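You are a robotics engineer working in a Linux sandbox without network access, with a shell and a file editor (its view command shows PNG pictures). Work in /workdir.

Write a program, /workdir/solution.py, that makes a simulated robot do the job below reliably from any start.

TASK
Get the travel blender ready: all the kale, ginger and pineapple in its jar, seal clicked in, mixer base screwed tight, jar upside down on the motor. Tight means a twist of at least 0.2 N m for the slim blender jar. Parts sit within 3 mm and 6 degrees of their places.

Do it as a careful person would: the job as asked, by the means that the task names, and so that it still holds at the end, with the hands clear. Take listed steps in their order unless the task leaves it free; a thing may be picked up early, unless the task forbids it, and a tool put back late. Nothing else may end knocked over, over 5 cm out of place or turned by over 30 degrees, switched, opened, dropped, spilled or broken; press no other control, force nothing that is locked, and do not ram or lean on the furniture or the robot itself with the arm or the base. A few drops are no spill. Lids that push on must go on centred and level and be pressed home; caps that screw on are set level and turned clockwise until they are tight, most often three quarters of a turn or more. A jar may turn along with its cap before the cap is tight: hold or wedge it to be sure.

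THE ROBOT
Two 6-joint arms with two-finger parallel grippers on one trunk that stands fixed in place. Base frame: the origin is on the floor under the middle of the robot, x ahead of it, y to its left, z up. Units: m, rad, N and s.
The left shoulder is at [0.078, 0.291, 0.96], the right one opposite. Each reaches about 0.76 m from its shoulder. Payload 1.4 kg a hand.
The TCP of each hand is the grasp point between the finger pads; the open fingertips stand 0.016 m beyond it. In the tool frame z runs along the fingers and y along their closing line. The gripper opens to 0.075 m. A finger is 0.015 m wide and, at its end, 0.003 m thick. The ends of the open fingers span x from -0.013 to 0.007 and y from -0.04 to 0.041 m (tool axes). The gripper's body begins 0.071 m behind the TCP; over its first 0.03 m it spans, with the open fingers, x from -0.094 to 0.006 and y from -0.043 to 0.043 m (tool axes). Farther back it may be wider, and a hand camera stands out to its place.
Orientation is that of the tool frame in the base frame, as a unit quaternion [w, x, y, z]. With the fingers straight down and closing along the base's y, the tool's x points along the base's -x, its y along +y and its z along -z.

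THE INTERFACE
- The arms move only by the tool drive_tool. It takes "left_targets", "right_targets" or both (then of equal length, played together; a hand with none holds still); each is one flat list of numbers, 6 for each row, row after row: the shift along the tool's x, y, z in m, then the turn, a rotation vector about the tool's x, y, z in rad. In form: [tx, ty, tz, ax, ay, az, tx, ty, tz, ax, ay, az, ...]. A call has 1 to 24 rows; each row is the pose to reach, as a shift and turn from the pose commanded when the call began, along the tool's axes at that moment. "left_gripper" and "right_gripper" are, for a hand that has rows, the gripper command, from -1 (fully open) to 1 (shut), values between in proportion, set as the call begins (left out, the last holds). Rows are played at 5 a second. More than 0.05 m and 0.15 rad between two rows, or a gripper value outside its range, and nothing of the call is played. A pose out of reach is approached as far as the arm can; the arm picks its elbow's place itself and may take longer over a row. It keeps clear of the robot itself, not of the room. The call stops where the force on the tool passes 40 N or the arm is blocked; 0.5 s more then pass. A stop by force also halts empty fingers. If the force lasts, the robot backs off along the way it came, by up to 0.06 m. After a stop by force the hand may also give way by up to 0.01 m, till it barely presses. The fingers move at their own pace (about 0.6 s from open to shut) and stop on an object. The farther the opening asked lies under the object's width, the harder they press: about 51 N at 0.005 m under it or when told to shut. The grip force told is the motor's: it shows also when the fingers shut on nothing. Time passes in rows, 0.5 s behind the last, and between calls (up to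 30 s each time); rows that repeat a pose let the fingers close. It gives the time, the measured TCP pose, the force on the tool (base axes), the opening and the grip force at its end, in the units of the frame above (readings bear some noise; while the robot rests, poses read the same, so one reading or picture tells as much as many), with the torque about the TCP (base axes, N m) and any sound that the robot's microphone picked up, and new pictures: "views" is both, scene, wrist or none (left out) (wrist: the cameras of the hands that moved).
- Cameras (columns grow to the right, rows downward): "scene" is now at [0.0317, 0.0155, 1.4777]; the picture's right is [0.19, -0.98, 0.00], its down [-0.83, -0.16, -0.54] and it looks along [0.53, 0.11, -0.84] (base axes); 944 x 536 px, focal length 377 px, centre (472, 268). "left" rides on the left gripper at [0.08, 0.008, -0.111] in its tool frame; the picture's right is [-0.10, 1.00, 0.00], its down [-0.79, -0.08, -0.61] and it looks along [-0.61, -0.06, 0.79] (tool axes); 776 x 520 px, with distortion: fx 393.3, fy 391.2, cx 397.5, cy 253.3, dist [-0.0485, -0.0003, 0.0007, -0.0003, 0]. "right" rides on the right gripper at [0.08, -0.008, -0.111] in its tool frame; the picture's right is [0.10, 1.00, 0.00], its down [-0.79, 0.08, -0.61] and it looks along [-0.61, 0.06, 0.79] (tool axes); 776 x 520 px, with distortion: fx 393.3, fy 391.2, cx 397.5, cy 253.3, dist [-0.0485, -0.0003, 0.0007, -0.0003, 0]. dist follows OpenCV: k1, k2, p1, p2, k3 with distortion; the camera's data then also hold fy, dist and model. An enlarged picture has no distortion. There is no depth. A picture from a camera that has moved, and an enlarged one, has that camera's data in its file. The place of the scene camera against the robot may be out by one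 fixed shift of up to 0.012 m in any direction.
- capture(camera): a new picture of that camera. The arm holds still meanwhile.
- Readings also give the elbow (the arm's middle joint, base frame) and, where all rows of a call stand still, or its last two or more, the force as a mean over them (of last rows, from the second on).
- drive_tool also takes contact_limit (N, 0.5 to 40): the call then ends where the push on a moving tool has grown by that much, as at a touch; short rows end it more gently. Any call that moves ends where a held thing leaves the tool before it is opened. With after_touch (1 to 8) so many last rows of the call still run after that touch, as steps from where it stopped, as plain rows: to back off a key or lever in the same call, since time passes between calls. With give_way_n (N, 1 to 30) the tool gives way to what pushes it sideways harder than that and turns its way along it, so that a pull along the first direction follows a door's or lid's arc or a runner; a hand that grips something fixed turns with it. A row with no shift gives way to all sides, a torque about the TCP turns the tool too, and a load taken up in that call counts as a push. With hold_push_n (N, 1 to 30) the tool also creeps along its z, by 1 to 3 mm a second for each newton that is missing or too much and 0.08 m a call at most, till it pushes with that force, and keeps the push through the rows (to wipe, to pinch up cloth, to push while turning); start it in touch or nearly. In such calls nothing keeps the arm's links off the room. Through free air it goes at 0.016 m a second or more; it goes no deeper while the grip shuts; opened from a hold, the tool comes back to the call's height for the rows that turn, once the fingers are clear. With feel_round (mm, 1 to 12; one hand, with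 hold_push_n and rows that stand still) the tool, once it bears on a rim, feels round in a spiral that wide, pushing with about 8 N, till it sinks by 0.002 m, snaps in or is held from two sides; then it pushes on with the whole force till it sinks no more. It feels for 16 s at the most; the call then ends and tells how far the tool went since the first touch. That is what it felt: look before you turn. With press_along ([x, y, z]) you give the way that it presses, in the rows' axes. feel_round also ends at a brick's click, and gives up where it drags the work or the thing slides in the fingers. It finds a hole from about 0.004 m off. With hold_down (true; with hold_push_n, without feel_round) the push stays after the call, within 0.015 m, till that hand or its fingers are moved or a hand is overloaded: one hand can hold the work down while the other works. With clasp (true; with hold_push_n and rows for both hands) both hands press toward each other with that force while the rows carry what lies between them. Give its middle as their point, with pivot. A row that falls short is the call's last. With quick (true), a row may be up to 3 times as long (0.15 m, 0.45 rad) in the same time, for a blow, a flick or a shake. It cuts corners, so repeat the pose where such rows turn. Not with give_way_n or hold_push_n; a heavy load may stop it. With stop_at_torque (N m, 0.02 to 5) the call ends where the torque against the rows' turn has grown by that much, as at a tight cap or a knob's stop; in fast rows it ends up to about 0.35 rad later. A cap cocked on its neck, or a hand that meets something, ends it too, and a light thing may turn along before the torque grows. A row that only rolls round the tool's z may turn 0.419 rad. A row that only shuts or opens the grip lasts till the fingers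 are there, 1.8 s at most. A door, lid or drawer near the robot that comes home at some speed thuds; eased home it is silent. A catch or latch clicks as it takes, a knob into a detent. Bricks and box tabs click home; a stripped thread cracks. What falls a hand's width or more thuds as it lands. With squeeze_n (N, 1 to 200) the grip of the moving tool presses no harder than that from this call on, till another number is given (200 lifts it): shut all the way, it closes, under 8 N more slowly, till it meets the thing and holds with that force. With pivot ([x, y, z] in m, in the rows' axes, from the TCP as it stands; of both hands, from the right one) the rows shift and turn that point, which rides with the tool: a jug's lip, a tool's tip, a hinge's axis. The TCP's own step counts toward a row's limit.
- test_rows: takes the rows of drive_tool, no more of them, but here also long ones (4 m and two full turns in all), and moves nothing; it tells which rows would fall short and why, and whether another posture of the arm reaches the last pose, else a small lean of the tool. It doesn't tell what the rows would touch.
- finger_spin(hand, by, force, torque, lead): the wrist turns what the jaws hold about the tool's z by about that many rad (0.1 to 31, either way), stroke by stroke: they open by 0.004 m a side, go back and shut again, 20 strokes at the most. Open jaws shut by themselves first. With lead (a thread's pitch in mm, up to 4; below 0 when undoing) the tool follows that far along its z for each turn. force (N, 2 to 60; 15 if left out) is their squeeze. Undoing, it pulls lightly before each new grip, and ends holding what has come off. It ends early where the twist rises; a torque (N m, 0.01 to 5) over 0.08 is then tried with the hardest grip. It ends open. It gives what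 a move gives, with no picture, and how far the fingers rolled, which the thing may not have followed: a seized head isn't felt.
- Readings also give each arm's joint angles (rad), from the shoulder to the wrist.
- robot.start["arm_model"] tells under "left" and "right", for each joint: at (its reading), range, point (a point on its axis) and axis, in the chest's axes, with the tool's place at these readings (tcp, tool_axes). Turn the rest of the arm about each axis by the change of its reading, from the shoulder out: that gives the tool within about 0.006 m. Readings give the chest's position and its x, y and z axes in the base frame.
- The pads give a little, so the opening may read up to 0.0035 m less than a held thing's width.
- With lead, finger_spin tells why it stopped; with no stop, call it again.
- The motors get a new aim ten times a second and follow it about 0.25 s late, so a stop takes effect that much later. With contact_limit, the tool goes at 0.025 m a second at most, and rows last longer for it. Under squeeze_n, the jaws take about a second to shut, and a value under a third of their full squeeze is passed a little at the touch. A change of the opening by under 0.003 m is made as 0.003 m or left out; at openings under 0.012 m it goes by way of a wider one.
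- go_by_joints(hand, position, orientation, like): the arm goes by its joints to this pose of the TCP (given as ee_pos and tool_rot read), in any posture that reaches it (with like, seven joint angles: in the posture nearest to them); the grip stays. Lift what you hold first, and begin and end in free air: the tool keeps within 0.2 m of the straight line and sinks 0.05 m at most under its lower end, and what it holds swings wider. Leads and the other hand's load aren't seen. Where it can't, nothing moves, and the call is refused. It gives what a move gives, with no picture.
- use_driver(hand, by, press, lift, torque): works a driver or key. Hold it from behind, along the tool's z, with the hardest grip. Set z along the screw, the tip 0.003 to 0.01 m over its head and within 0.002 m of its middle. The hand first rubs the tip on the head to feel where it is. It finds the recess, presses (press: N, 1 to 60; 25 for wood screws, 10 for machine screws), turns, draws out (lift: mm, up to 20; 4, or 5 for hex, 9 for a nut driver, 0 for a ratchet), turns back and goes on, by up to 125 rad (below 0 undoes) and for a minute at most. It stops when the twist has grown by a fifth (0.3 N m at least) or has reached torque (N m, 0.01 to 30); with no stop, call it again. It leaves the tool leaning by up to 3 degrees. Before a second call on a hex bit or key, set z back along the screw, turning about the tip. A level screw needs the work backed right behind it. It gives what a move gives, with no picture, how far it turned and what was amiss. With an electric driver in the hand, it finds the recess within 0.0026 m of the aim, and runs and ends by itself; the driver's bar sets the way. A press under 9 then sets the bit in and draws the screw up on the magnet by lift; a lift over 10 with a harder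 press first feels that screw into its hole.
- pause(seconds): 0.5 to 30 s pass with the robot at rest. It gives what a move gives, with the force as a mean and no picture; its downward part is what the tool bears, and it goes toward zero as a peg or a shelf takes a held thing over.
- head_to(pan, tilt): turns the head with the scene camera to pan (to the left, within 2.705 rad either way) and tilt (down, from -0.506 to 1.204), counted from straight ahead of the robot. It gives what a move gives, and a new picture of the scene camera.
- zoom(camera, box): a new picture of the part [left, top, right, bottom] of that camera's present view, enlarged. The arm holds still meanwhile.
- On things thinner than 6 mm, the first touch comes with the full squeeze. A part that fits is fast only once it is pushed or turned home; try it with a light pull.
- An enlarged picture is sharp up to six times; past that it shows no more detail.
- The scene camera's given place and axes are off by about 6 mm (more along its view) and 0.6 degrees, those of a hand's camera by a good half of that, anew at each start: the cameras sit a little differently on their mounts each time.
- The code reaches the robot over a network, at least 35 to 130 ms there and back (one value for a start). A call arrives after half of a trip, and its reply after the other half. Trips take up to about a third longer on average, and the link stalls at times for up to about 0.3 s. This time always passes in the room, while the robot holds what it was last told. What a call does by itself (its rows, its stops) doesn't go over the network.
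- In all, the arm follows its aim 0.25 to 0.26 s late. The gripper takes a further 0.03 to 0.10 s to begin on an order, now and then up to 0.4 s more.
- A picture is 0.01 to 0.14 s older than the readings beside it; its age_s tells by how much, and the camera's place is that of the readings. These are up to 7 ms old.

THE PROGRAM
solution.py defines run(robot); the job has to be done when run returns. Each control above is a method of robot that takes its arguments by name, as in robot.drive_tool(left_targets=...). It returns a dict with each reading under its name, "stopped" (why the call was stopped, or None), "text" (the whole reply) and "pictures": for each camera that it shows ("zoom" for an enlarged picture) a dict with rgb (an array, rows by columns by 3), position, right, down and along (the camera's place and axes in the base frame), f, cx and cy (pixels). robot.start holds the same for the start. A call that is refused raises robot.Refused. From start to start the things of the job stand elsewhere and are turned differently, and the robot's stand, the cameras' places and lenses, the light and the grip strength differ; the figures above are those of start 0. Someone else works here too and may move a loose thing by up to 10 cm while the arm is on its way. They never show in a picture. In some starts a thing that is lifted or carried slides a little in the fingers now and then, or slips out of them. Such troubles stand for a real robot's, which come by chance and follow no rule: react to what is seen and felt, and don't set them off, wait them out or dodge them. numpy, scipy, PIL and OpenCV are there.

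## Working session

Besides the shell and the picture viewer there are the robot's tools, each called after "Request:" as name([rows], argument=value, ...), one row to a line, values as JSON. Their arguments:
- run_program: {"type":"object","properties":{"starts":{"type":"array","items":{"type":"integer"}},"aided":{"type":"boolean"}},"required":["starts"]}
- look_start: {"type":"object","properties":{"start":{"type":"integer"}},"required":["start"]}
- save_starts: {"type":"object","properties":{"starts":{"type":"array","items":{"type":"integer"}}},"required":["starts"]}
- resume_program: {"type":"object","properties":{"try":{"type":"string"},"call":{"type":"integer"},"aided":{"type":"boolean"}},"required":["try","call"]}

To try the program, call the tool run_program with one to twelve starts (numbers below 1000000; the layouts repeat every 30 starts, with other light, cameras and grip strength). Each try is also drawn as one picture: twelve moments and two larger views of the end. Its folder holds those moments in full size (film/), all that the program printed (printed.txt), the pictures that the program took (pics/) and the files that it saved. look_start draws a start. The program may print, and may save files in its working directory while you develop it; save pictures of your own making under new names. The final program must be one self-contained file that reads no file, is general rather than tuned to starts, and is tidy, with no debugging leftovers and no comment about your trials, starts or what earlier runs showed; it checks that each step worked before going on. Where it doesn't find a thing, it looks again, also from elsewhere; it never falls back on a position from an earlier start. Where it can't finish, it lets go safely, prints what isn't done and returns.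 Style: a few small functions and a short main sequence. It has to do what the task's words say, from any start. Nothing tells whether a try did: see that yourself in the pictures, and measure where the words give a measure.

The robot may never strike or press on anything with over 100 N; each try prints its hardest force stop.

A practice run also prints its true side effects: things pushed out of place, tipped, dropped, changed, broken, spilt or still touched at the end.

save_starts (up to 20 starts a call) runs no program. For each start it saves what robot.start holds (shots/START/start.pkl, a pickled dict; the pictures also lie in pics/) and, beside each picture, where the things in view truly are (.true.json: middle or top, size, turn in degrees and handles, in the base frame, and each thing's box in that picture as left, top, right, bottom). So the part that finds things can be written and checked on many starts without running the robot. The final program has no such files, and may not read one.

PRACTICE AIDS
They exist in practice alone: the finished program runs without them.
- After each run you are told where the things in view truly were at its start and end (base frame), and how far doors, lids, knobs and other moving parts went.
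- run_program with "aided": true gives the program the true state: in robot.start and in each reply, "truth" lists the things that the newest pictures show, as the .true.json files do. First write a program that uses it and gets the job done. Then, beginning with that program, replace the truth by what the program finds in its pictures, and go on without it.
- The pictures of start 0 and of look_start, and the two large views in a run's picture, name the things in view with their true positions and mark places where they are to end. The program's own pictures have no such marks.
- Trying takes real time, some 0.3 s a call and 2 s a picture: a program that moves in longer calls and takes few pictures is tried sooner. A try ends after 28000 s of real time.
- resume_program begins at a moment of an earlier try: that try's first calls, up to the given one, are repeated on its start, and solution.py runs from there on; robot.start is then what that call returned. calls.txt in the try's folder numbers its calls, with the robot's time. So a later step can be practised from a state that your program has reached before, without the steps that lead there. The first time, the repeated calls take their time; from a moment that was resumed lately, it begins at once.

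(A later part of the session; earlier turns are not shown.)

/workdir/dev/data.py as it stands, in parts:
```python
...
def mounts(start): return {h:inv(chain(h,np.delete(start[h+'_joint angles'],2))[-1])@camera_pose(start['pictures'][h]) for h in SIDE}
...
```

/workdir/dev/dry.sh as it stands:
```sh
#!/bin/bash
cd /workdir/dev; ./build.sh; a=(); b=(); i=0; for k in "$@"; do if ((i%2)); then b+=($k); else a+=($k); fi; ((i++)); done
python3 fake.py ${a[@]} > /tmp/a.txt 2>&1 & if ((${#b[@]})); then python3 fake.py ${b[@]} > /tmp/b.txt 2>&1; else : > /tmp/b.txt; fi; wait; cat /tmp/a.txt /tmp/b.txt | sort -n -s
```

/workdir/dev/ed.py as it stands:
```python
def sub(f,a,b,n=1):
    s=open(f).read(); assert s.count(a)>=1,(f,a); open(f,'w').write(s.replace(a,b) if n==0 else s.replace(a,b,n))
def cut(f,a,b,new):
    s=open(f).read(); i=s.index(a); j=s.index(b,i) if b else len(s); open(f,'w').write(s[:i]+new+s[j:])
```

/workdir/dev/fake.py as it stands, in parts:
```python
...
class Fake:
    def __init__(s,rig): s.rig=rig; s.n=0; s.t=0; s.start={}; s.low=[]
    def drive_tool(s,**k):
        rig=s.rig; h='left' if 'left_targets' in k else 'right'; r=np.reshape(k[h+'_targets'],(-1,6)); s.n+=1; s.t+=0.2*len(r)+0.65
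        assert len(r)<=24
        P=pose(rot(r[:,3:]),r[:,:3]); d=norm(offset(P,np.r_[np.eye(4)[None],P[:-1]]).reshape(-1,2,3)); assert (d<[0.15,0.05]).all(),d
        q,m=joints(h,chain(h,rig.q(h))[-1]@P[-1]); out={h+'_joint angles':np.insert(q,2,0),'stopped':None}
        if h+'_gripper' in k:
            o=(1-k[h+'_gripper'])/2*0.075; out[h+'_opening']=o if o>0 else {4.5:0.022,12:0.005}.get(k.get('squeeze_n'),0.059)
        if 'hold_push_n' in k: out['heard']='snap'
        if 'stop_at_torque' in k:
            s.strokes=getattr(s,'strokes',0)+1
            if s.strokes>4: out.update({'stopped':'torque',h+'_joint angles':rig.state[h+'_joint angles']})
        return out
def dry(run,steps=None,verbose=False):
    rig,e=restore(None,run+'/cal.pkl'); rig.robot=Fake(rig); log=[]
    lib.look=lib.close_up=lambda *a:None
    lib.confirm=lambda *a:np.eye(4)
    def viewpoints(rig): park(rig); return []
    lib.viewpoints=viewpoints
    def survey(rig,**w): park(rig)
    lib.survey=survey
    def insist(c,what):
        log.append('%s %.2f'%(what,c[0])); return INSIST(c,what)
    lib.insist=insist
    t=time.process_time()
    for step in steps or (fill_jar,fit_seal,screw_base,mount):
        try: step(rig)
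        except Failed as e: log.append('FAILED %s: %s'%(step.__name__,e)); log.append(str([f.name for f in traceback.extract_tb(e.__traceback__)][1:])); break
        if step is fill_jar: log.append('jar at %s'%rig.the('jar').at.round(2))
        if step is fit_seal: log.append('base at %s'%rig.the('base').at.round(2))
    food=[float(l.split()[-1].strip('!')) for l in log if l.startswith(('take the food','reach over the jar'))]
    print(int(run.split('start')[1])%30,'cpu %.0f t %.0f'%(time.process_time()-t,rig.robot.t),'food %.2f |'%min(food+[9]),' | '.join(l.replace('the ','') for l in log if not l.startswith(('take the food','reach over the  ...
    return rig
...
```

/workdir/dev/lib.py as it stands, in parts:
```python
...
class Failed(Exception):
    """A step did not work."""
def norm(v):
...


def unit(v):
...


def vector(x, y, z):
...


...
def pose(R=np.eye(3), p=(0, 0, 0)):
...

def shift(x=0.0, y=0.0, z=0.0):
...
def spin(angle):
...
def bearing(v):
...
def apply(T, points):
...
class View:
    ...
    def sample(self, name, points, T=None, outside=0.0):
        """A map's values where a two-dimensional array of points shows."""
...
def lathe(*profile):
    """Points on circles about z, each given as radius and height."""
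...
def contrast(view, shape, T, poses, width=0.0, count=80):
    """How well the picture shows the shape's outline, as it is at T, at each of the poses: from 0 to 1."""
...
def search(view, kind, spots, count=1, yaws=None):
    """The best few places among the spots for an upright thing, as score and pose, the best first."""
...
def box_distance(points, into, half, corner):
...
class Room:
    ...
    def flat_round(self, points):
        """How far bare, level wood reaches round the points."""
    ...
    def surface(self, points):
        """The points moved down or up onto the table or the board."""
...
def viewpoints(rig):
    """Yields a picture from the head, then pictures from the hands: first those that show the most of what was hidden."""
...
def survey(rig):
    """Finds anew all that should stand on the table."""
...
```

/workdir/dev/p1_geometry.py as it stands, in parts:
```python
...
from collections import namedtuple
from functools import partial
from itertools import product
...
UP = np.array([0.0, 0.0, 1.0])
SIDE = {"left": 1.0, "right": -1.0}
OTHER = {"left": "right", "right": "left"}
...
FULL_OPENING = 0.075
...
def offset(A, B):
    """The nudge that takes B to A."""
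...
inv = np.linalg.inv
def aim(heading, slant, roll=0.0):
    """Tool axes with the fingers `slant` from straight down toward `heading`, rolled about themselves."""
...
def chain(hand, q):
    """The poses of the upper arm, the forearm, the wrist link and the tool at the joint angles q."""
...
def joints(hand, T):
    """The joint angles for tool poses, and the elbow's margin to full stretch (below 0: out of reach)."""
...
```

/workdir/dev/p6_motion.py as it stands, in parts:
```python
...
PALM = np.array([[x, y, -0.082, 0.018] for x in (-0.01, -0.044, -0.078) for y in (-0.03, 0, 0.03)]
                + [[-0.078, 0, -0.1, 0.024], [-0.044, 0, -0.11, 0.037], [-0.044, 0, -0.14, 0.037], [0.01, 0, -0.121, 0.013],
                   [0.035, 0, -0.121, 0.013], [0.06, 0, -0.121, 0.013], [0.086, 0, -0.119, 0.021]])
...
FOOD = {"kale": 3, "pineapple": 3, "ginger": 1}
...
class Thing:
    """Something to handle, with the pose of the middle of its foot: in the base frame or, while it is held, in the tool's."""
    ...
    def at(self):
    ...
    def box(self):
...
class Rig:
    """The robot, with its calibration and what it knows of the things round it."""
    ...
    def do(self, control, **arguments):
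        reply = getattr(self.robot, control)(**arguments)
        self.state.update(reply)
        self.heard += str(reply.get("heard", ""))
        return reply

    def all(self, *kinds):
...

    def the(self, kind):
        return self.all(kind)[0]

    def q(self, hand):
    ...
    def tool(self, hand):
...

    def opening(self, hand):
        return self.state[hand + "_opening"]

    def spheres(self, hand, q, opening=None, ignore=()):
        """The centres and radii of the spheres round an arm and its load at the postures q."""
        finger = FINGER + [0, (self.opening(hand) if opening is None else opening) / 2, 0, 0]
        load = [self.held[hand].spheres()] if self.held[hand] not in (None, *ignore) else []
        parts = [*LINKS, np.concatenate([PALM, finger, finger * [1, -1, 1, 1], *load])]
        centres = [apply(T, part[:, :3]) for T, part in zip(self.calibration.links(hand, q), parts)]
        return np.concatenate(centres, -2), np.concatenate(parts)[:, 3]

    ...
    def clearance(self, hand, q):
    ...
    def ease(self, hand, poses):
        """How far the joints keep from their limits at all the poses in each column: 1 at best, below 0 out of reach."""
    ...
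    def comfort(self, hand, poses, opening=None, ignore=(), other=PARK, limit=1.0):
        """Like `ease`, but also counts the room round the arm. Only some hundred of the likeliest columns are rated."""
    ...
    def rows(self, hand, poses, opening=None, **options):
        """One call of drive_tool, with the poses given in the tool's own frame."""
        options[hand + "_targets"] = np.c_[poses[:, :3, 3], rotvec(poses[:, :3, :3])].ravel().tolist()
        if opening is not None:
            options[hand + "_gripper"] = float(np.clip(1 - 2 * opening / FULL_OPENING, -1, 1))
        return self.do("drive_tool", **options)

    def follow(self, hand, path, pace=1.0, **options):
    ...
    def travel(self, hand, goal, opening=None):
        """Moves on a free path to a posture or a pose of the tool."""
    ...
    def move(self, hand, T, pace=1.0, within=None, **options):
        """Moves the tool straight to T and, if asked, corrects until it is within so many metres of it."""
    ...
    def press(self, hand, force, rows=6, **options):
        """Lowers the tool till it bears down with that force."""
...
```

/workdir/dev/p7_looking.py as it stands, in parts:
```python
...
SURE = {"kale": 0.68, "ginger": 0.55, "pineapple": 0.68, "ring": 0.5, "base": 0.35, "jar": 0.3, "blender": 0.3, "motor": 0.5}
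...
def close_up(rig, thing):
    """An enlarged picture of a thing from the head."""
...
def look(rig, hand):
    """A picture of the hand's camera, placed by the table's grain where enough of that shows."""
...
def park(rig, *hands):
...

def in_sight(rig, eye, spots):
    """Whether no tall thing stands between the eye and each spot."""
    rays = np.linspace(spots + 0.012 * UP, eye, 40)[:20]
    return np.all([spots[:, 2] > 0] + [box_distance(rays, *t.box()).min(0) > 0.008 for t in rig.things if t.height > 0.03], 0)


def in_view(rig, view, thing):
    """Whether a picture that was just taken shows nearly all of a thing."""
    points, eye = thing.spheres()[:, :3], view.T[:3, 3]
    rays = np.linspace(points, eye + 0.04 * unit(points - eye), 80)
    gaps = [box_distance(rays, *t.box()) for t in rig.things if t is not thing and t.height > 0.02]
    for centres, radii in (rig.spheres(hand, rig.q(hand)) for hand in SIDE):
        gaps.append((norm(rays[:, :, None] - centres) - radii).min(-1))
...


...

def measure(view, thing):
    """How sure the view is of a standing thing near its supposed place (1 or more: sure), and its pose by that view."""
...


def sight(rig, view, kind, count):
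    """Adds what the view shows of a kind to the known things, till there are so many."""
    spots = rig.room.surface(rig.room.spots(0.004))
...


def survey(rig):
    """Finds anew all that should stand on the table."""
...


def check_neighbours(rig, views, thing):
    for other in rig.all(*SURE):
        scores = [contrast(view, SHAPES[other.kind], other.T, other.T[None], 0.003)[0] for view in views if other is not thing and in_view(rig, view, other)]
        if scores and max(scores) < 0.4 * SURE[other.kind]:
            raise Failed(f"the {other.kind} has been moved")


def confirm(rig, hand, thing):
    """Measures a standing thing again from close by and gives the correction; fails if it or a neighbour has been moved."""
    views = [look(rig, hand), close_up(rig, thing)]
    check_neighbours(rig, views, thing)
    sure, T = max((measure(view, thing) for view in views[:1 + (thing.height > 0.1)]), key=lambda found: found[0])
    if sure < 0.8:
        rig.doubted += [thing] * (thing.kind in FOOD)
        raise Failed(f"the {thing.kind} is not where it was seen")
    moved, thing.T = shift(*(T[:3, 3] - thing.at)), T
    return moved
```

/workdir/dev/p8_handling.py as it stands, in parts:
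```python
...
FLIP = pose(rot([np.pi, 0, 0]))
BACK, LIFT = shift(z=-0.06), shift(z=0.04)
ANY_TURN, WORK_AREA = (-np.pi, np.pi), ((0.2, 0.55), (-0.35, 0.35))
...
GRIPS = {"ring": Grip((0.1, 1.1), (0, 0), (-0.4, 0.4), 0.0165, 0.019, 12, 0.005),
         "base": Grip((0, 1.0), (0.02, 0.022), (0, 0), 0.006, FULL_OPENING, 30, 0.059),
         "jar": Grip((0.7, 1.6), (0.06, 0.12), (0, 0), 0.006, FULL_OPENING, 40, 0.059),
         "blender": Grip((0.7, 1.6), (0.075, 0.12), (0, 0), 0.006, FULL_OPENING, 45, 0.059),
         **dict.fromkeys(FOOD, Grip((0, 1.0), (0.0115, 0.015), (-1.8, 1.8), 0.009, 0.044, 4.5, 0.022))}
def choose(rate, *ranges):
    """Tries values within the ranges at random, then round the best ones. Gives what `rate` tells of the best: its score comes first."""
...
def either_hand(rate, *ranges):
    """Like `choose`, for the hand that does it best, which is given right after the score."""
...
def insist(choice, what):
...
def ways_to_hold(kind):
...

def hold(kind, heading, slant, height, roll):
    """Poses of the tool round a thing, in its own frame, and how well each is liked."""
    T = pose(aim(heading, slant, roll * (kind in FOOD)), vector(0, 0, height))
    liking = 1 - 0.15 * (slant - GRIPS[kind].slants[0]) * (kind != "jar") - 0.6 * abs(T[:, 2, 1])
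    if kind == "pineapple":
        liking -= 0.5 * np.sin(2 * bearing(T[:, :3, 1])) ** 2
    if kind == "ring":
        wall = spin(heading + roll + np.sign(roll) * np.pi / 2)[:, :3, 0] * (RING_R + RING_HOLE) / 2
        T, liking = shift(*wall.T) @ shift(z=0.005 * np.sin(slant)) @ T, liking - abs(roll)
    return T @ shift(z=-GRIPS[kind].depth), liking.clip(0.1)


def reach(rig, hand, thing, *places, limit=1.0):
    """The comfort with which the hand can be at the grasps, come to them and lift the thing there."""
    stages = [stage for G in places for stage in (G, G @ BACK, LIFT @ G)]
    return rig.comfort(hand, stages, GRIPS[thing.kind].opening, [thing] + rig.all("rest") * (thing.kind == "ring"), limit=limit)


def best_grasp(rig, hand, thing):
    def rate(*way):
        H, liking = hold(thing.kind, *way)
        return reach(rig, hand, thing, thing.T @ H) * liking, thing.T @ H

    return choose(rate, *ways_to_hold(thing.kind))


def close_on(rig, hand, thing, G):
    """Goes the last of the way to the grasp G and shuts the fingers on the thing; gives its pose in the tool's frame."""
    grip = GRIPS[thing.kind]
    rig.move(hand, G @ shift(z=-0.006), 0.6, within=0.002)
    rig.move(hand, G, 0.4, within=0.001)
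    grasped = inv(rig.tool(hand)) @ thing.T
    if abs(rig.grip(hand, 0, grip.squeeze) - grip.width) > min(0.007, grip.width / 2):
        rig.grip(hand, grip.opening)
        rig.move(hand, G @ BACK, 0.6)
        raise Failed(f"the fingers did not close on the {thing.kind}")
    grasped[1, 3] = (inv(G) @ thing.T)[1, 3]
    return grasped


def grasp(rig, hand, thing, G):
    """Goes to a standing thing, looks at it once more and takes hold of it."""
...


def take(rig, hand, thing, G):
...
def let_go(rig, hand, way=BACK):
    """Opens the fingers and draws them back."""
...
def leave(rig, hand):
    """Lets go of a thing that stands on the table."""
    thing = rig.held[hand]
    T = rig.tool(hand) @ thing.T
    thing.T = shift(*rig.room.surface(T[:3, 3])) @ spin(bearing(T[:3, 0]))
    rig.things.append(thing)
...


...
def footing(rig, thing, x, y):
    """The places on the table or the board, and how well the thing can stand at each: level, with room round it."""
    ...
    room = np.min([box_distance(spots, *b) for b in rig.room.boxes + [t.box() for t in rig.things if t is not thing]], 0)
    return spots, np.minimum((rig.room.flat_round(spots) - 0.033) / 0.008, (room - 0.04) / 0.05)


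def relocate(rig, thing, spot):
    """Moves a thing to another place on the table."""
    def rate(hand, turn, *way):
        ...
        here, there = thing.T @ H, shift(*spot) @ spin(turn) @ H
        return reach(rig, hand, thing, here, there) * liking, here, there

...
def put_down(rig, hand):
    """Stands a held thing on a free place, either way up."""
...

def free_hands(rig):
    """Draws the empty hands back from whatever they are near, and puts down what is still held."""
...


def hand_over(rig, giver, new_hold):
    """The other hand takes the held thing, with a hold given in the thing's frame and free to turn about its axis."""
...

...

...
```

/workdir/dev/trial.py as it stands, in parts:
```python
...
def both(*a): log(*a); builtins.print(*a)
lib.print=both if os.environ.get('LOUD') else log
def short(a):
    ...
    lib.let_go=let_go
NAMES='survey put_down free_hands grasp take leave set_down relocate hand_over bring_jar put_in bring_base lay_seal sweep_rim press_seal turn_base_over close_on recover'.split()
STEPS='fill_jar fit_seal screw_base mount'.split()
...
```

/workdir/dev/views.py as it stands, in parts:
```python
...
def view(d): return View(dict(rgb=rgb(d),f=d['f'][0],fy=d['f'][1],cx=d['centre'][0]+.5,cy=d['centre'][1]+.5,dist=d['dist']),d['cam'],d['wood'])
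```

```bash
cd /workdir/dev && cat > /tmp/e1.py <<'EOF'
from ed import *
# ---- p6
sub('p6_motion.py','''        reply = getattr(self.robot, control)(**arguments)
''','''        try:
            reply = getattr(self.robot, control)(**arguments)
        except self.robot.Refused as refusal:
            raise Failed(f"{control} was refused: {refusal}") from refusal
''')
sub('p6_motion.py','''    def opening(self, hand):''','''    def carried(self, hand):
        """The pose of the held thing in the base frame."""
        return self.tool(hand) @ self.held[hand].T

    def opening(self, hand):''')
# ---- p7
cut('p7_looking.py','def in_sight','def in_view','''def in_sight(rig, eyes, spots):
    """Whether no tall thing stands between each spot and the eye."""
    rays = spots + 0.012 * UP + np.linspace(0, 0.24, 17)[:, None, None] * unit(eyes - spots)
    return np.all([rays[0, :, 2] > 0] + [box_distance(rays, *t.box()).min(0) > 0.008 for t in rig.things if t.height > 0.03], 0)


''')
cut('p7_looking.py','def measure','def survey','''def measure(views, thing):
    """How sure the views are of a standing thing near its supposed place (1 or more: sure), and its pose by them."""
    shape = SHAPES[thing.kind]
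    _, T = fit(views, shape, thing.T, [0, 0, 0.15 * (thing.kind in FOOD), 0.003, 0.003, 0])
    return max(contrast(view, shape, T, T[None])[0] for view in views) / SURE[thing.kind], T


def is_vacant(rig, thing):
    """Whether no known thing stands in the thing's place. The pale ginger is easily mistaken for the shadow beside something."""
    return all(norm((other.at - thing.at)[:2]) > other.radius + thing.radius + (0.008 if thing.kind == "ginger" and other.height > 0.03 else -0.012)
               for other in rig.things + rig.doubted if other.kind != "rest" or thing.kind == "ginger")


def sight(rig, view, kind, count, spots):
    """Adds what the view shows of a kind at the spots to the known things, till there are so many."""
    if kind in FOOD:
        spots = spots[in_sight(rig, view.T[:3, 3], spots)]
    if kind == "ring":
        spots = spots + REST * UP * np.all([spots[:, 2] > 0] + [norm(spots - rest.at) < 0.025 for rest in rig.all("rest")], 0)[:, None]
    needed = SURE[kind] * (1.15 if kind in FOOD and view is not rig.head else 1)
    for score, T in search(view, kind, spots, count + 2 * (kind in FOOD), (0, np.pi / 2) if kind in FOOD else None):
        thing = Thing(kind, T)
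        if score > needed and len(rig.all(kind)) < count and is_vacant(rig, thing):
            if view is rig.head or not in_view(rig, rig.head, thing) or measure([rig.head], thing)[0] > 0.75:
                rig.things.append(thing)
                rig.things += [Thing("rest", shift(*rig.room.surface(thing.at)))] * (kind == "ring" and not rig.all("rest"))


''')
sub('p7_looking.py','sight(rig, view, kind, count)\n','sight(rig, view, kind, count, rig.room.surface(rig.room.spots()))\n')
cut('p7_looking.py','def check_neighbours',None,'''def check_neighbours(rig, views, thing):
    for other in rig.all(*SURE):
        if other is not thing and norm(other.at - thing.at) < 0.2:
            scores = [contrast(view, SHAPES[other.kind], other.T, other.T[None], 0.003)[0] for view in views if in_view(rig, view, other)]
            if scores and max(scores) < 0.35 * SURE[other.kind]:
                raise Failed(f"the {other.kind} has been moved")


def confirm(rig, hand, thing):
    """Measures a standing thing again from close by and gives the correction; fails if it or a neighbour has been moved."""
    views = [look(rig, hand), close_up(rig, thing)]
    check_neighbours(rig, views, thing)
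    sure, T = measure(views[:1 + (thing.height > 0.1)], thing)
    if sure < 0.8:
        rig.doubted += [thing] * (thing.kind in FOOD)
        raise Failed(f"the {thing.kind} is not where it was seen")
    moved, thing.T = shift(*(T[:3, 3] - thing.at)), T
    return moved


def shows_ring(view, base):
    """Whether the ring's colour shows in the mouth of the base."""
    mouth = lathe(*[(r, BASE_H) for r in np.linspace(0.004, BASE_R, 8)])
    return view.sample("orange", apply(base.T, mouth)[None]).mean() > 0.06
''')
# ---- p8
cut('p8_handling.py','def hold(','def grasp(','''def hold(kind, heading, slant, height, roll):
    """Poses of the tool round a thing, in its own frame, and how well each is liked (below 0: the palm would touch it)."""
    T = pose(aim(heading, slant, roll * (kind in FOOD)), vector(0, 0, height)) @ shift(z=-GRIPS[kind].depth)
    liking = 1 - 0.15 * (slant - GRIPS[kind].slants[0]) * (kind != "jar") - 0.6 * abs(T[:, 2, 1])
    if kind == "pineapple":
        liking -= 0.5 * np.sin(2 * bearing(T[:, :3, 1])) ** 2
    if kind == "ring":
        wall = spin(heading + roll + np.sign(roll) * np.pi / 2)[:, :3, 0] * (RING_R + RING_HOLE) / 2
        T, liking = shift(*wall.T) @ shift(z=0.005 * np.sin(slant)) @ T, liking - abs(roll)
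    room = box_distance(apply(T, PALM[:, :3]), *Thing(kind, np.eye(4)).box()) - PALM[:, 3]
    return T, liking.clip(0.1) * np.sign(room.min(-1) - 0.004)


def reach(rig, hand, thing, liking, *places):
    """How well the hand can come to the grasps and lift the thing there, and can see a small thing before it takes it."""
    stages = [stage for G in places for stage in (G, G @ BACK, LIFT @ G)]
    if thing.height < 0.03:
        liking = liking * np.where(in_sight(rig, (stages[1] @ rig.calibration.mounts[hand])[:, :3, 3], thing.at), 1, 0.2)
    return rig.comfort(hand, stages, GRIPS[thing.kind].opening, [thing], limit=np.sign(liking)) * abs(liking)


def best_grasp(rig, hand, thing):
    def rate(*way):
        H, liking = hold(thing.kind, *way)
        return reach(rig, hand, thing, liking, thing.T @ H), thing.T @ H

    return choose(rate, *ways_to_hold(thing.kind))


def close_on(rig, hand, thing, G):
    """Goes the last of the way to the grasp G and shuts the fingers on the thing; gives its pose in the tool's frame."""
    grip = GRIPS[thing.kind]
    rig.move(hand, G @ shift(z=-0.006), 0.6, within=0.002)
    if thing.kind == "ring":
        rig.move(hand, shift(z=0.002) @ G, 0.4, within=0.001)
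        rig.press(hand, 2, 2)
        G = shift(z=max(rig.tool(hand)[2, 3] - G[2, 3], -0.003)) @ G
    rig.move(hand, G, 0.4, within=0.001)
    grasped = inv(rig.tool(hand)) @ thing.T
    if abs(rig.grip(hand, 0, grip.squeeze) - grip.width) > min(0.007, grip.width / 2):
        rig.grip(hand, grip.opening)
        rig.move(hand, G @ BACK, 0.6)
        raise Failed(f"the fingers did not close on the {thing.kind}")
    grasped[1, 3] = (inv(G) @ thing.T)[1, 3]
    return grasped


''')
sub('p8_handling.py','''    thing = rig.held[hand]
    T = rig.tool(hand) @ thing.T
''','''    thing, T = rig.held[hand], rig.carried(hand)
''')
sub('p8_handling.py','''    return spots, np.minimum((rig.room.flat_round(spots) - 0.033) / 0.008, (room - 0.04) / 0.05)''',
'''    return spots, np.min([(rig.room.flat_round(spots) - 0.033) / 0.008, (room - 0.04) / 0.05, 0.75 + room], 0)''')
sub('p8_handling.py','return reach(rig, hand, thing, here, there) * liking, here, there','return reach(rig, hand, thing, liking, here, there), here, there')
cut('p8_handling.py','def free_hands','def hand_over','''def draw_back(rig, hand):
    """Takes an empty hand out of whatever it is near, and parks it."""
    if rig.state[hand + "_finger_force"] > 2:
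        rig.grip(hand, rig.opening(hand) + 0.016)
    back = rig.tool(hand) @ shift(z=-0.04)
    if rig.clearance(hand, rig.q(hand)) < 0.01 and rig.ease(hand, [back]) > 0:
        rig.move(hand, back, 0.6)
    park(rig, hand)


def free_hands(rig):
    """Parks the empty hands and puts down what is still held."""
    rig.do("pause", seconds=1)
    for hand in SIDE:
        if rig.held[hand] and rig.opening(hand) < GRIPS[rig.held[hand].kind].width / 2:
            rig.held[hand] = None
        if not rig.held[hand]:
            draw_back(rig, hand)
    for hand in SIDE:
        if rig.held[hand]:
            put_down(rig, hand)


''')
EOF
python3 /tmp/e1.py; grep -n "ring" ../runs/035_start133/printed.txt | head; cat ../runs/035_start133/printed.txt | head -40; cat ../runs/035_start133/calls.txt | tail -15 | cut -c1-200
```

```text
7:ENDED Failed('the ring was not found') ['test', 'survey']
0 [0.2 0.3 0.3 2.8 1.8 0.3] [-2.6, 1.0, 1.0]
0 [ 0.1  0.   0.1 -1.   0.9 -2.4] [2.6, -1.8, -1.1]
0 [-0.2 -0.4  0.   1.8 -1.2  2.9] [3.2, -1.4, -0.6]
0 [-0.1  0.  -0.  -0.5  0.5 -0.4] [3.2, -0.8, -0.3]
0 [-0.   0.1 -0.  -1.   0.7 -0.4] [0.6, -0.3, 0.4]
open 0.0
ENDED Failed('the ring was not found') ['test', 'survey']
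cpu 22 rss 271 MB
295 479.4 s drive_tool
296 485.2 s drive_tool
297 487.1 s drive_tool
298 487.2 s capture
299 493.6 s drive_tool
300 495.3 s drive_tool
301 500.2 s drive_tool
302 500.4 s capture
303 505.6 s drive_tool
304 510.2 s drive_tool
305 510.4 s capture
306 515.5 s drive_tool
307 520.5 s drive_tool
308 520.7 s capture
309 526.1 s drive_toolTraceback (most recent call last):
  File "/tmp/e1.py", line 1, in <module>
    from ed import *
ModuleNotFoundError: No module named 'ed'
```

```bash
cd /workdir/dev && PYTHONPATH=. python3 /tmp/e1.py && cat > p9_steps.py <<'EOF'
# ---------------------------------------------------------------- the food

HOLDER, TURNER = "right", "left"
BASE_HOLD = shift(z=0.008)
ON_JAR = shift(z=BLENDER_H) @ FLIP
STROKE = 1.6


def best_drop(rig, hand):
    """The pose of the tool that holds a piece just over the jar's mouth."""
    def rate(heading, slant, height):
        G = shift(*rig.the("jar").at) @ hold("kale", heading, slant, JAR_H + height, 0)[0]
        return rig.comfort(hand, [G, LIFT @ G], GRIPS["kale"].opening) * (1.2 - 15 * height - 0.15 * slant), G

    return choose(rate, ANY_TURN, (0, 0.9), (0.012, 0.022))


def screwing(rig, spots, limit, turn, *way):
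    """The comfort of screwing at the spots, the grasps that hold the jar and the poses at which the strokes begin."""
    H, liking = hold("blender", *way)
    holds, firsts = shift(*spots.T) @ H, shift(*spots.T) @ spin(turn) @ ON_JAR @ BASE_HOLD
    strokes = [firsts @ spin(angle) for angle in np.linspace(0, STROKE, 4)] + [LIFT @ firsts, LIFT @ firsts @ spin(STROKE)]
    ignore = [*rig.all("jar", "blender", "base", *FOOD), *rig.held.values()]
    limit = np.minimum(np.minimum(limit, np.sign(liking)), rig.ease(TURNER, strokes))
    comfort = rig.comfort(HOLDER, [holds, holds @ BACK], FULL_OPENING, ignore, limit=limit)
    return rig.comfort(TURNER, strokes, FULL_OPENING, ignore, rig.calibration.joints(HOLDER, holds)[0], comfort), holds, firsts


def best_screwing(rig, jar):
    return choose(partial(screwing, rig, jar.at, 1.0), ANY_TURN, *ways_to_hold("blender"))


def bring_jar(rig, jar, away_from=()):
    """Stands the jar where both hands can work at it."""
    def rate(x, y, *rest):
        spots, limit = footing(rig, jar, x, y)
        limits = [limit, (0.66 - norm(vector(x - 0.06, abs(y) + 0.3, 0))) / 0.03] + [norm(spots - other.at) / 0.2 - 0.4 for other in away_from]
        return screwing(rig, spots, np.min(limits, 0), *rest)[0], spots

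    relocate(rig, jar, *insist(choose(rate, *WORK_AREA, ANY_TURN, *ways_to_hold("blender")), "stand the jar"))
    survey(rig)


def next_piece(rig):
    """A piece of food that is easy to take or else the easiest, with the grasp and the hand for it."""
    choices = []
    for hand, piece in sorted(product(SIDE, rig.all(*FOOD)), key=lambda pair: norm(pair[1].at - [0.1, 0.3 * SIDE[pair[0]], TABLE])):
        choices.append((*best_grasp(rig, hand, piece), hand, piece))
        if choices[-1][0] > 0.8:
            break
    return max(choices, key=lambda choice: choice[0])


def put_in(rig, G, hand, piece):
    """Drops a piece of food into the jar."""
    jar = rig.the("jar")
    (drop,) = insist(best_drop(rig, hand), "reach over the jar")
    rig.expected[piece.kind] = len(rig.all(piece.kind))
    take(rig, hand, piece, G)
    try:
        rig.travel(hand, LIFT @ drop)
        drop = confirm(rig, hand, jar) @ drop
        rig.move(hand, drop, 0.6, within=0.0012)
        let_go(rig, hand, inv(drop) @ LIFT @ drop)
    finally:
        let_go_over_jar = not rig.holds(hand) and norm((rig.tool(hand) - drop)[:2, 3]) < 0.06
        rig.expected[piece.kind] -= int(let_go_over_jar)


def look_for_strays(rig):
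    """Looks round the jar for pieces that missed it, and keeps those that a hand can get at."""
    spots = rig.room.surface(rig.room.spots())
    for _, view in zip(range(2), viewpoints(rig)):
        for kind, count in FOOD.items():
            sight(rig, view, kind, count, spots[norm(spots - rig.the("jar").at) < 0.2])
    for piece in rig.all(*FOOD):
        if max(best_grasp(rig, hand, piece)[0] for hand in SIDE) <= 0:
            print(f"Something like {piece.kind} lies out of reach beside the jar.")
            rig.things.remove(piece)


def fill_jar(rig):
    if min(best_screwing(rig, rig.the("jar"))[0], *(best_drop(rig, hand)[0] for hand in SIDE)) < 0.4:
        bring_jar(rig, rig.the("jar"))
    for _ in range(12):
        if not rig.all(*FOOD):
            look_for_strays(rig)
        if not rig.all(*FOOD):
            return
        score, *choice = next_piece(rig)
        if score > 0:
            put_in(rig, *choice)
        else:
            bring_jar(rig, rig.the("jar"), rig.all(*FOOD))
    raise Failed("food is left on the table")

# ---------------------------------------------------------------- the seal


def over_base(at, heading, slant, height, behind=0.0):
    """The pose of the tool with the lowest corners of the fingertips so high over the rim of a base that stands there."""
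    return shift(*(at + BASE_H * UP).T) @ spin(heading) @ pose(aim(0, slant), vector(-behind, 0, height)) @ shift(x=-0.005 * (slant > 0), z=-0.016)


def sealing(rig, at, limit, heading, side):
    """How well the hand can sweep over the rim in two directions and press into the bore; and these directions."""
    across = heading + np.sign(side) * np.pi / 2
    stages = [over_base(at, way, 0, height) for way in (heading, across) for height in (0, 0.04)] + [over_base(at, heading, 0.22, -0.014, 0.007)]
    return rig.comfort(HOLDER, stages, 0.07, rig.all("base"), limit=limit), heading, across


def bring_base(rig):
    """Stands the base where the seal can be pressed in, unless it does already."""
    base = rig.the("base")

    def rate(x, y, *rest):
        spots, limit = footing(rig, base, x, y)
        return sealing(rig, spots, limit, *rest)[0], spots

    if choose(partial(sealing, rig, base.at, 1.0), ANY_TURN, (-1, 1))[0] < 0.4:
        relocate(rig, base, *insist(choose(rate, *WORK_AREA, ANY_TURN, (-1, 1)), "stand the base"))


def lay_seal(rig):
    """Takes the ring by its wall and lets it go on the rim of the base."""
    ring, base = rig.the("ring"), rig.the("base")

    def rate(hand, turn, heading, slant, height, roll):
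        (H, liking), (settled, _) = hold("ring", heading, slant, height, roll), hold("ring", heading, slant, height, roll * 1e-6)
        here, there = ring.T @ H, shift(*base.at) @ shift(z=BASE_H + 0.0035) @ spin(turn) @ settled
        return rig.comfort(hand, [here, here @ BACK, there, LIFT @ there], GRIPS["ring"].opening, [ring, base, *rig.all("rest")]) * liking, here, there

    hand, here, there = insist(either_hand(rate, ANY_TURN, *ways_to_hold("ring")), "move the ring")
    grasp(rig, hand, ring, here)
    rig.move(hand, rig.tool(hand) @ shift(z=-0.04), 0.6)
    rig.travel(hand, LIFT @ there)
    G = confirm(rig, hand, base) @ there
    G = shift(*(base.at - (G @ ring.T)[:3, 3])[:2]) @ G
    rig.expected["ring"] = 0
    rig.move(hand, shift(z=0.006) @ G, 0.5, within=0.001)
    rig.move(hand, G, 0.4, within=0.001)
    rig.held[hand] = None
    rig.grip(hand, 0.014)
    rig.move(hand, LIFT @ G, 0.5)


def sweep_rim(rig, base, heading):
    """Shuts the fingers just over the rim, so that a ring that hangs on it drops in."""
    rig.move(HOLDER, over_base(base.at, heading, 0, 0.02), opening=0.072)
    for height in np.arange(-0.0025, 0.008, 0.0015):
        rig.move(HOLDER, over_base(base.at, heading, 0, height), 0.5, within=0.0008)
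        passed = rig.grip(HOLDER, 0.049, 5) < 0.056
        rig.grip(HOLDER, 0.068)
        if passed:
            break
    rig.move(HOLDER, over_base(base.at, heading, 0, 0.025))


def press_seal(rig):
    """Centres the ring and presses it down the bore, with a fingertip on either side, till it clicks."""
    base = rig.the("base")
    heading, across = insist(choose(partial(sealing, rig, base.at, 1.0), ANY_TURN, (-1, 1)), "press the seal in")
    park(rig, TURNER)
    rig.travel(HOLDER, over_base(base.at, across, 0, 0.04))
    confirm(rig, HOLDER, base)
    if not shows_ring(look(rig, HOLDER), base):
        rig.expected["ring"] = 1
        raise Failed("the ring is not on the base")
    sweep_rim(rig, base, across)
    sweep_rim(rig, base, heading)
    rig.move(HOLDER, over_base(base.at, heading, 0.22, 0.03, 0.007), opening=0.041)
    confirm(rig, HOLDER, base)
    rig.move(HOLDER, over_base(base.at, heading, 0.22, 0.002, 0.007), 0.5, within=0.0007)
    rig.heard = ""
    for force in (10, 16, 22):
        if "snap" not in rig.heard:
            rig.press(HOLDER, force, 14)
    rig.grip(HOLDER, 0.0378)
    rig.move(HOLDER, over_base(base.at, heading, 0.22, 0.04, 0.007), 0.5)


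def fit_seal(rig):
    if "snap" not in rig.heard:
        bring_base(rig)
        if rig.all("ring"):
            lay_seal(rig)
        press_seal(rig)
    if "snap" not in rig.heard:
        raise Failed("the seal did not click")

# ---------------------------------------------------------------- the base and the motor


def seat(rig, hand, G, depth):
    """Lowers a held thing into a socket of that depth, in which the tool is at G. If it lands on the rim, feels for the opening."""
    rig.move(hand, shift(z=depth + 0.008) @ G, 0.5, within=0.0008)
    for options in ({}, {"feel_round": 12}):
        rig.press(hand, 5, 14, **options)
        print("seat", options, (rig.tool(hand)[:3, 3] - G[:3, 3]) * 1000)
        if rig.tool(hand)[2, 3] - G[2, 3] < 0.6 * depth:
            return
    rig.move(hand, shift(z=depth + 0.02) @ G, 0.5)
    raise Failed(f"the {rig.held[hand].kind} did not go home")


def is_tight(rig):
    """Twists on in small steps, till both wrists feel twice the twist that is asked for."""
    for _ in range(3):
        rig.rows(TURNER, spin([0.05] * 3))
        print("twist", rig.state[TURNER + "_wrist_torque"], rig.state[HOLDER + "_wrist_torque"])
        if min(rig.state[TURNER + "_wrist_torque"][2], -rig.state[HOLDER + "_wrist_torque"][2]) > 0.45:
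            return True
    return False


def stroke(rig, **options):
    """Turns the base clockwise as far as the wrist goes, and lets go of it; tells whether it came tight."""
    before = rig.tool(TURNER)
    q = rig.calibration.joints(TURNER, before @ spin(np.linspace(0, STROKE, 21)[1:]))[0]
    reply = rig.rows(TURNER, inv(chain(TURNER, rig.q(TURNER))[-1]) @ chain(TURNER, q)[-1], stop_at_torque=0.35, **options)
    print("stroke", -offset(rig.tool(TURNER), before)[2], reply["stopped"])
    tight = bool(reply["stopped"]) and is_tight(rig)
    rig.grip(TURNER, FULL_OPENING)
    rig.move(TURNER, shift(z=0.032) @ rig.tool(TURNER))
    return tight


def set_base_on(rig, G):
    """Sets the held base level on the held jar, with the turning hand near G. From then on the two are one thing."""
    base = rig.held[TURNER]
    G = G @ inv(BASE_HOLD) @ spin(bearing((BASE_HOLD @ base.T)[:3, 0])) @ inv(base.T)
    rig.travel(TURNER, shift(z=0.045) @ G)
    seat(rig, TURNER, G, 0.012)
    rig.held = {TURNER: None, HOLDER: Thing("blender", rig.held[HOLDER].T)}
    rig.expected = {"motor": 1, "blender": 1}


def screw_base(rig):
    """One hand holds the jar on the table while the other turns the base, stroke by stroke."""
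    if best_screwing(rig, rig.the("jar", "blender"))[0] < 0.2:
        bring_jar(rig, rig.the("jar", "blender"))
    for base in rig.all("base"):
        take(rig, HOLDER, base, *insist(best_grasp(rig, HOLDER, base), "take the base"))
        hand_over(rig, HOLDER, BASE_HOLD)
    jar = rig.the("jar", "blender")
    spot, (steady, first) = jar.at, insist(best_screwing(rig, jar), "screw the base on")
    grasp(rig, HOLDER, jar, steady)
    for _ in range(10):
        G, options = shift(*(rig.carried(HOLDER)[:3, 3] - spot)[:2]) @ first, {}
        if rig.held[TURNER]:
            set_base_on(rig, G)
            options = {"hold_push_n": 4}
        else:
            rig.travel(TURNER, shift(z=0.032) @ G, FULL_OPENING)
            rig.move(TURNER, G, 0.6, within=0.0015)
            rig.grip(TURNER, 0, GRIPS["base"].squeeze)
        if stroke(rig, **options):
            park(rig, TURNER)
            return leave(rig, HOLDER)
    raise Failed("the base did not come tight")


def mount(rig):
    """Hands the jar over so that it is held by its foot, and lowers its base into the motor."""
    blender, motor = rig.the("blender"), rig.the("motor")
    goal = shift(*motor.at) @ shift(z=MOTOR_H - WELL_DEPTH) @ ON_JAR

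    def rate(hand, heading, slant):
        H = pose(aim(heading, slant - np.pi), vector(0, 0, 0.022)) @ shift(z=-0.002)
        G = goal @ H
        return rig.comfort(hand, [G, G @ BACK, shift(z=0.06) @ G], FULL_OPENING, [blender]) * (1 - 0.2 * abs(slant - 0.4)), G, H

    hand, G, new_hold = insist(either_hand(rate, ANY_TURN, (0, 1.2)), "reach over the motor")
    take(rig, OTHER[hand], blender, *insist(best_grasp(rig, OTHER[hand], blender), "take the jar"))
    hand_over(rig, OTHER[hand], new_hold)
    rig.travel(hand, shift(z=0.06) @ G)
    blender = rig.held[hand]
    goal = confirm(rig, hand, motor) @ goal
    seat(rig, hand, goal @ spin(bearing((inv(goal) @ G @ blender.T)[:3, 0])) @ inv(blender.T), WELL_DEPTH)
    let_go(rig, hand)
    rig.things.append(Thing("blender", goal))
    park(rig)

# ---------------------------------------------------------------- the job


def attempt(rig, step):
    """Does a step, beginning anew with free hands and a fresh look whenever something goes wrong."""
    for _ in range(8):
        try:
            if step is not calibrate:
                free_hands(rig)
                survey(rig)
            step(rig)
            return True
        except Failed as failure:
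            print(f"Trying again, since {failure}.")
    return False


def run(robot):
    rig = Rig(robot)
    steps = [(calibrate, "finding the table"), (fill_jar, "filling the jar"), (fit_seal, "clicking the seal in"),
             (screw_base, "screwing the base tight"), (mount, "setting the jar on the motor")]
    while steps and attempt(rig, steps[0][0]):
        steps.pop(0)
    if steps:
        print("Not done: " + ", ".join(name for _, name in steps) + ".")
        if rig.room:
            with suppress(Failed):
                free_hands(rig)
EOF
cat > /tmp/e2.py <<'EOF'
from ed import *
sub('p1_geometry.py','from functools','from contextlib import suppress\nfrom functools')
sub('p6_motion.py','''    def the(self, kind):
        return self.all(kind)[0]
''','''    def the(self, *kinds):
        return self.all(*kinds)[0]
''')
sub('p6_motion.py','''    def spheres(self, hand, q, opening=None, ignore=()):''','''    def holds(self, hand):
        return self.held[hand] is not None and self.opening(hand) > GRIPS[self.held[hand].kind].width / 2

    def spheres(self, hand, q, opening=None, ignore=()):''')
sub('p8_handling.py','''        if rig.held[hand] and rig.opening(hand) < GRIPS[rig.held[hand].kind].width / 2:
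            rig.held[hand] = None
        if not rig.held[hand]:
''','''        if not rig.holds(hand):
            rig.held[hand] = None
''')
EOF
PYTHONPATH=. python3 /tmp/e2.py; grep -h -B2 -A6 "left the tool" ../runs/03[2-4]*/log.txt | cut -c1-220 | head -60
```

```text
[141 206s]      close_on right ginger@[ 0.492 -0.016  0.74 ] T[ 0.492 -0.017  0.762] z[-0.01  0.18 -0.98] 
[151 217s]    in hand ginger err [-0.  0. -1.] open 0.0225 3.6
[152 217s]      [152] drive_tool {} -> stopped in row 10 (right hand): the held thing left the tool; the commanded pose is now the measured one heard: thud | stopped in row 10 (right hand): the held thing left the tool; 
[152 220s]      ! put_in call 152 the right arm was stopped: stopped in row 10 (right hand): the held thing left the tool; the commanded pose is now the measured one
[152 220s]  Traceback (most recent call last):
  File "/workdir/dev/trial.py", line 82, in trial
    lib.Rig=make; R.__qualname__='Rig0'; lib.Rig0=R; lib.run(Logged(robot))
                                                     ~~~~~~~^^^^^^^^^^^^^^^
  File "/workdir/dev/lib.py", line 1265, in run
    step(rig)
--
  File "/workdir/dev/lib.py", line 701, in follow
    raise Failed(f"the {hand} arm was stopped: {reply['stopped']}")
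lib.Failed: the right arm was stopped: stopped in row 10 (right hand): the held thing left the tool; the commanded pose is now the measured one

[152 220s]  ENDED Failed('the right arm was stopped: stopped in row 10 (right hand): the held thing left the tool; the commanded pose is now the measured one') ['run', 'fill_jar', 'put_in', 'travel', 'follow']
[152 220s]  cpu 37 rss 368 MB
--
[246 353s]    near mot(-,-) jar(-,-)
[246 353s]    fit base 0.83 moved [0.  0.  0.  1.9 2.3 0. ] err [ 0. -2.  1.]
[252 358s]      [252] drive_tool {} -> stopped in row 1 (right hand): the held thing left the tool; the commanded pose is now the measured one stopped in row 1 (right hand): the held thing left the tool; the commanded po
[252 360s]      ! lay_seal call 252 the right arm was stopped: stopped in row 1 (right hand): the held thing left the tool; the commanded pose is now the measured one
[252 360s]  g: the right arm was stopped: stopped in row 1 (right hand): the held thing left the tool; the commanded pose is now the measured one
[252 360s]  free_hands 
[256 367s]  survey 
[313 535s]     ! survey call 313 the ring was not found
[313 535s]  g: the ring was not found
[313 535s]  free_hands 
[314 537s]  survey 
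```

```bash
cd /workdir/dev && cat > /tmp/e3.py <<'EOF'
from ed import *
sub('p6_motion.py','''        return self.do("drive_tool", **options)
''','''        reply = self.do("drive_tool", **options)
        if "left the tool" in str(reply["stopped"]):
            self.held[hand] = None
            raise Failed(f"the {hand} hand lost its hold")
        return reply
''')
sub('p9_steps.py','''    rig.heard = ""
''','')
sub('p9_steps.py','''    rig.expected["ring"] = 0
    rig.move(hand, shift(z=0.006)''','''    rig.move(hand, shift(z=0.006)''')
sub('p9_steps.py','''    grasp(rig, hand, ring, here)
''','''    grasp(rig, hand, ring, here)
    rig.expected["ring"] = 0
''')
sub('p9_steps.py','''    G = G @ inv(BASE_HOLD) @ spin(bearing((BASE_HOLD @ base.T)[:3, 0])) @ inv(base.T)
    rig.travel(TURNER, shift(z=0.045) @ G)
    seat(rig, TURNER, G, 0.012)
''','''    seat(rig, TURNER, G @ inv(BASE_HOLD) @ spin(bearing((BASE_HOLD @ base.T)[:3, 0])) @ inv(base.T), 0.012)
''')
cut('p9_steps.py','''    for _ in range(10):
        G, options''','''        if stroke(rig''','''    rig.travel(TURNER, shift(z=0.045) @ first)
    for _ in range(10):
        G, options = shift(*(rig.carried(HOLDER)[:3, 3] - spot)[:2]) @ first, {"hold_push_n": 4} if rig.held[TURNER] else {}
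        if rig.held[TURNER]:
            set_base_on(rig, G)
        else:
            rig.move(TURNER, shift(z=0.03) @ G, within=0.002, opening=FULL_OPENING)
            rig.move(TURNER, G, 0.6, within=0.0015)
            rig.grip(TURNER, 0, GRIPS["base"].squeeze)
''')
sub('fake.py',"s.low=[]","s.low=[]; s.Refused=KeyError")
sub('fake.py',"out={h+'_joint angles':np.insert(q,2,0),'stopped':None}","out={h+'_joint angles':np.insert(q,2,0),'stopped':None,'left_wrist_torque':[0,0,1],'right_wrist_torque':[0,0,-1]}")
sub('fake.py',"    lib.confirm=","    lib.shows_ring=lambda *a:True; lib.seat=lambda rig,hand,G,d:(rig.move(hand,shift(z=d+0.008)@G),rig.move(hand,G))\n    lib.confirm=")
sub('trial.py',"lib.print=both if os.environ.get('LOUD') else log","lib.print=lambda *a:(both if str(a[0]).startswith(('Not done','Something')) else log)(*a)")
sub('trial.py',"close_on recover'","close_on look_for_strays seat fetch'")
EOF
PYTHONPATH=. python3 /tmp/e3.py; ./dry.sh $(seq 0 29) 2>&1 | cut -c1-330
```

```text
0 cpu 10 t 288 food 0.92 | stand jar 0.90 | move jar 1.00 | jar at [0.28 0.23 0.75] | base at [ 0.51 -0.08  0.74] | take base 1.00 | hand base over 0.82 | screw base on 1.00 | reach over motor 0.96 | take jar 1.00 | hand blender over 0.91
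Traceback (most recent call last):
  File "/workdir/dev/fake.py", line 43, in <module>
    for k in [int(a) for a in sys.argv[1:]] or sorted(CALS): dry(CALS[k])
                                                                 ~~~~^^^
KeyError: 20
Traceback (most recent call last):
  File "/workdir/dev/fake.py", line 43, in <module>
    for k in [int(a) for a in sys.argv[1:]] or sorted(CALS): dry(CALS[k])
                                                                 ~~~~^^^
KeyError: 19
1 cpu 10 t 280 food 0.91 | stand jar 0.90 | move jar 1.00 | jar at [0.3  0.24 0.75] | base at [ 0.48 -0.11  0.74] | take base 1.00 | hand base over 0.82 | screw base on 0.99 | reach over motor 0.96 | take jar 0.99 | hand blender over 0.93
2 cpu 12 t 289 food 0.91 | stand jar 0.87 | move jar 1.00 | jar at [0.29 0.22 0.75] | base at [0.39 0.12 0.74] | take base 0.96 | hand base over 0.87 | screw base on 1.00 | reach over motor 0.99 | take jar 1.00 | hand blender over 0.85
3 cpu 10 t 285 food 1.00 | stand jar 0.85 | move jar 1.00 | jar at [0.39 0.24 0.75] | base at [0.49 0.01 0.74] | take base 0.96 | hand base over 0.88 | screw base on 0.92 | reach over motor 0.97 | take jar 0.99 | hand blender over 0.94
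4 cpu 13 t 284 food 0.93 | stand jar 0.85 | move jar 1.00 | jar at [0.29 0.19 0.75] | base at [ 0.55 -0.16  0.74] | take base 0.97 | hand base over 0.89 | screw base on 0.93 | reach over motor 0.94 | take jar 1.00 | hand blender over 0.89
5 cpu 12 t 276 food 0.90 | stand jar 0.71 | move jar 1.00 | jar at [0.41 0.2  0.75] | base at [ 0.55 -0.03  0.74] | take base 0.95 | hand base over 0.87 | screw base on 0.81 | reach over motor 0.96 | take jar 1.00 | hand blender over 0.88
6 cpu 11 t 305 food 0.94 | stand jar 0.86 | move jar 1.00 | jar at [0.31 0.17 0.75] | base at [ 0.31 -0.04  0.74] | take base 1.00 | hand base over 0.81 | screw base on 0.92 | reach over motor 0.97 | take jar 1.00 | hand blender over 0.94
7 cpu 11 t 282 food 0.91 | stand jar 0.85 | move jar 1.00 | jar at [0.33 0.23 0.75] | base at [0.32 0.06 0.74] | take base 1.00 | hand base over 0.84 | screw base on 0.97 | reach over motor 0.95 | take jar 1.00 | hand blender over 0.93
8 cpu 8 t 132 food 0.95 | stand jar 0.65 | move jar 1.00 | jar at [0.4  0.1  0.74] | base at [0.5  0.31 0.74] | take base -2.29 | FAILED screw_base: there is no room to take base | ['screw_base', 'insist', 'insist']
9 cpu 12 t 279 food 1.01 | stand jar 0.86 | move jar 1.00 | jar at [0.38 0.24 0.75] | base at [0.51 0.04 0.74] | take base 0.93 | hand base over 0.97 | screw base on 1.00 | reach over motor 0.97 | take jar 0.99 | hand blender over 0.94
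10 cpu 15 t 311 food 0.91 | stand jar 0.90 | move jar 1.00 | jar at [0.3  0.22 0.75] | base at [ 0.43 -0.06  0.74] | take base 1.00 | hand base over 0.81 | screw base on 0.94 | reach over motor 1.00 | take jar 1.00 | hand blender over 0.92
11 cpu 13 t 293 food 0.92 | stand jar 0.73 | move jar 1.00 | jar at [0.36 0.14 0.75] | base at [ 0.57 -0.16  0.74] | take base 0.95 | hand base over 0.87 | screw base on 0.76 | reach over motor 0.90 | take jar 1.00 | hand blender over 0.93
12 cpu 11 t 301 food 0.95 | stand jar 0.88 | move jar 1.00 | jar at [0.34 0.11 0.75] | base at [ 0.5  -0.16  0.74] | take base 1.00 | hand base over 0.82 | screw base on 0.95 | reach over motor 0.95 | take jar 1.00 | hand blender over 0.95
13 cpu 13 t 298 food 0.93 | stand jar 0.70 | move jar 1.00 | jar at [0.4  0.12 0.74] | base at [ 0.33 -0.39  0.74] | take base 1.00 | hand base over 0.83 | screw base on 0.90 | reach over motor 0.98 | take jar 1.00 | hand blender over 0.90
14 cpu 11 t 285 food 1.00 | stand jar 0.86 | move jar 1.00 | jar at [0.27 0.3  0.75] | base at [ 0.47 -0.05  0.74] | take base 1.00 | hand base over 0.74 | screw base on 1.00 | reach over motor 0.98 | take jar 0.99 | hand blender over 0.92
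15 cpu 21 t 305 food 1.00 | stand jar 0.64 | move jar 1.00 | stand jar 0.55 | move jar 1.00 | jar at [0.36 0.04 0.74] | base at [0.49 0.02 0.74] | take base 0.95 | hand base over 0.85 | screw base on 0.51 | reach over motor 1.00 | take jar 1.00 | hand blender over 0.92
16 cpu 11 t 298 food 0.94 | stand jar 0.87 | move jar 1.00 | jar at [0.31 0.16 0.75] | base at [ 0.53 -0.22  0.74] | take base 1.00 | hand base over 0.78 | screw base on 0.91 | reach over motor 0.98 | take jar 1.00 | hand blender over 0.94
17 cpu 13 t 273 food 0.99 | stand jar 0.73 | move jar 1.00 | jar at [0.39 0.22 0.75] | base at [ 0.4  -0.06  0.74] | take base 1.00 | hand base over 0.82 | screw base on 0.92 | reach over motor 0.96 | take jar 0.99 | hand blender over 0.95
18 cpu 16 t 321 food 0.97 | stand jar 0.03 | move jar 1.00 | jar at [0.28 0.03 0.74] | base at [ 0.55 -0.58  0.74] | stand jar 0.06 | move jar 1.00 | take base 0.94 | hand base over 0.91 | screw base on 0.13 | reach over motor 1.00 | take jar 1.00 | hand blender over 0.94
```

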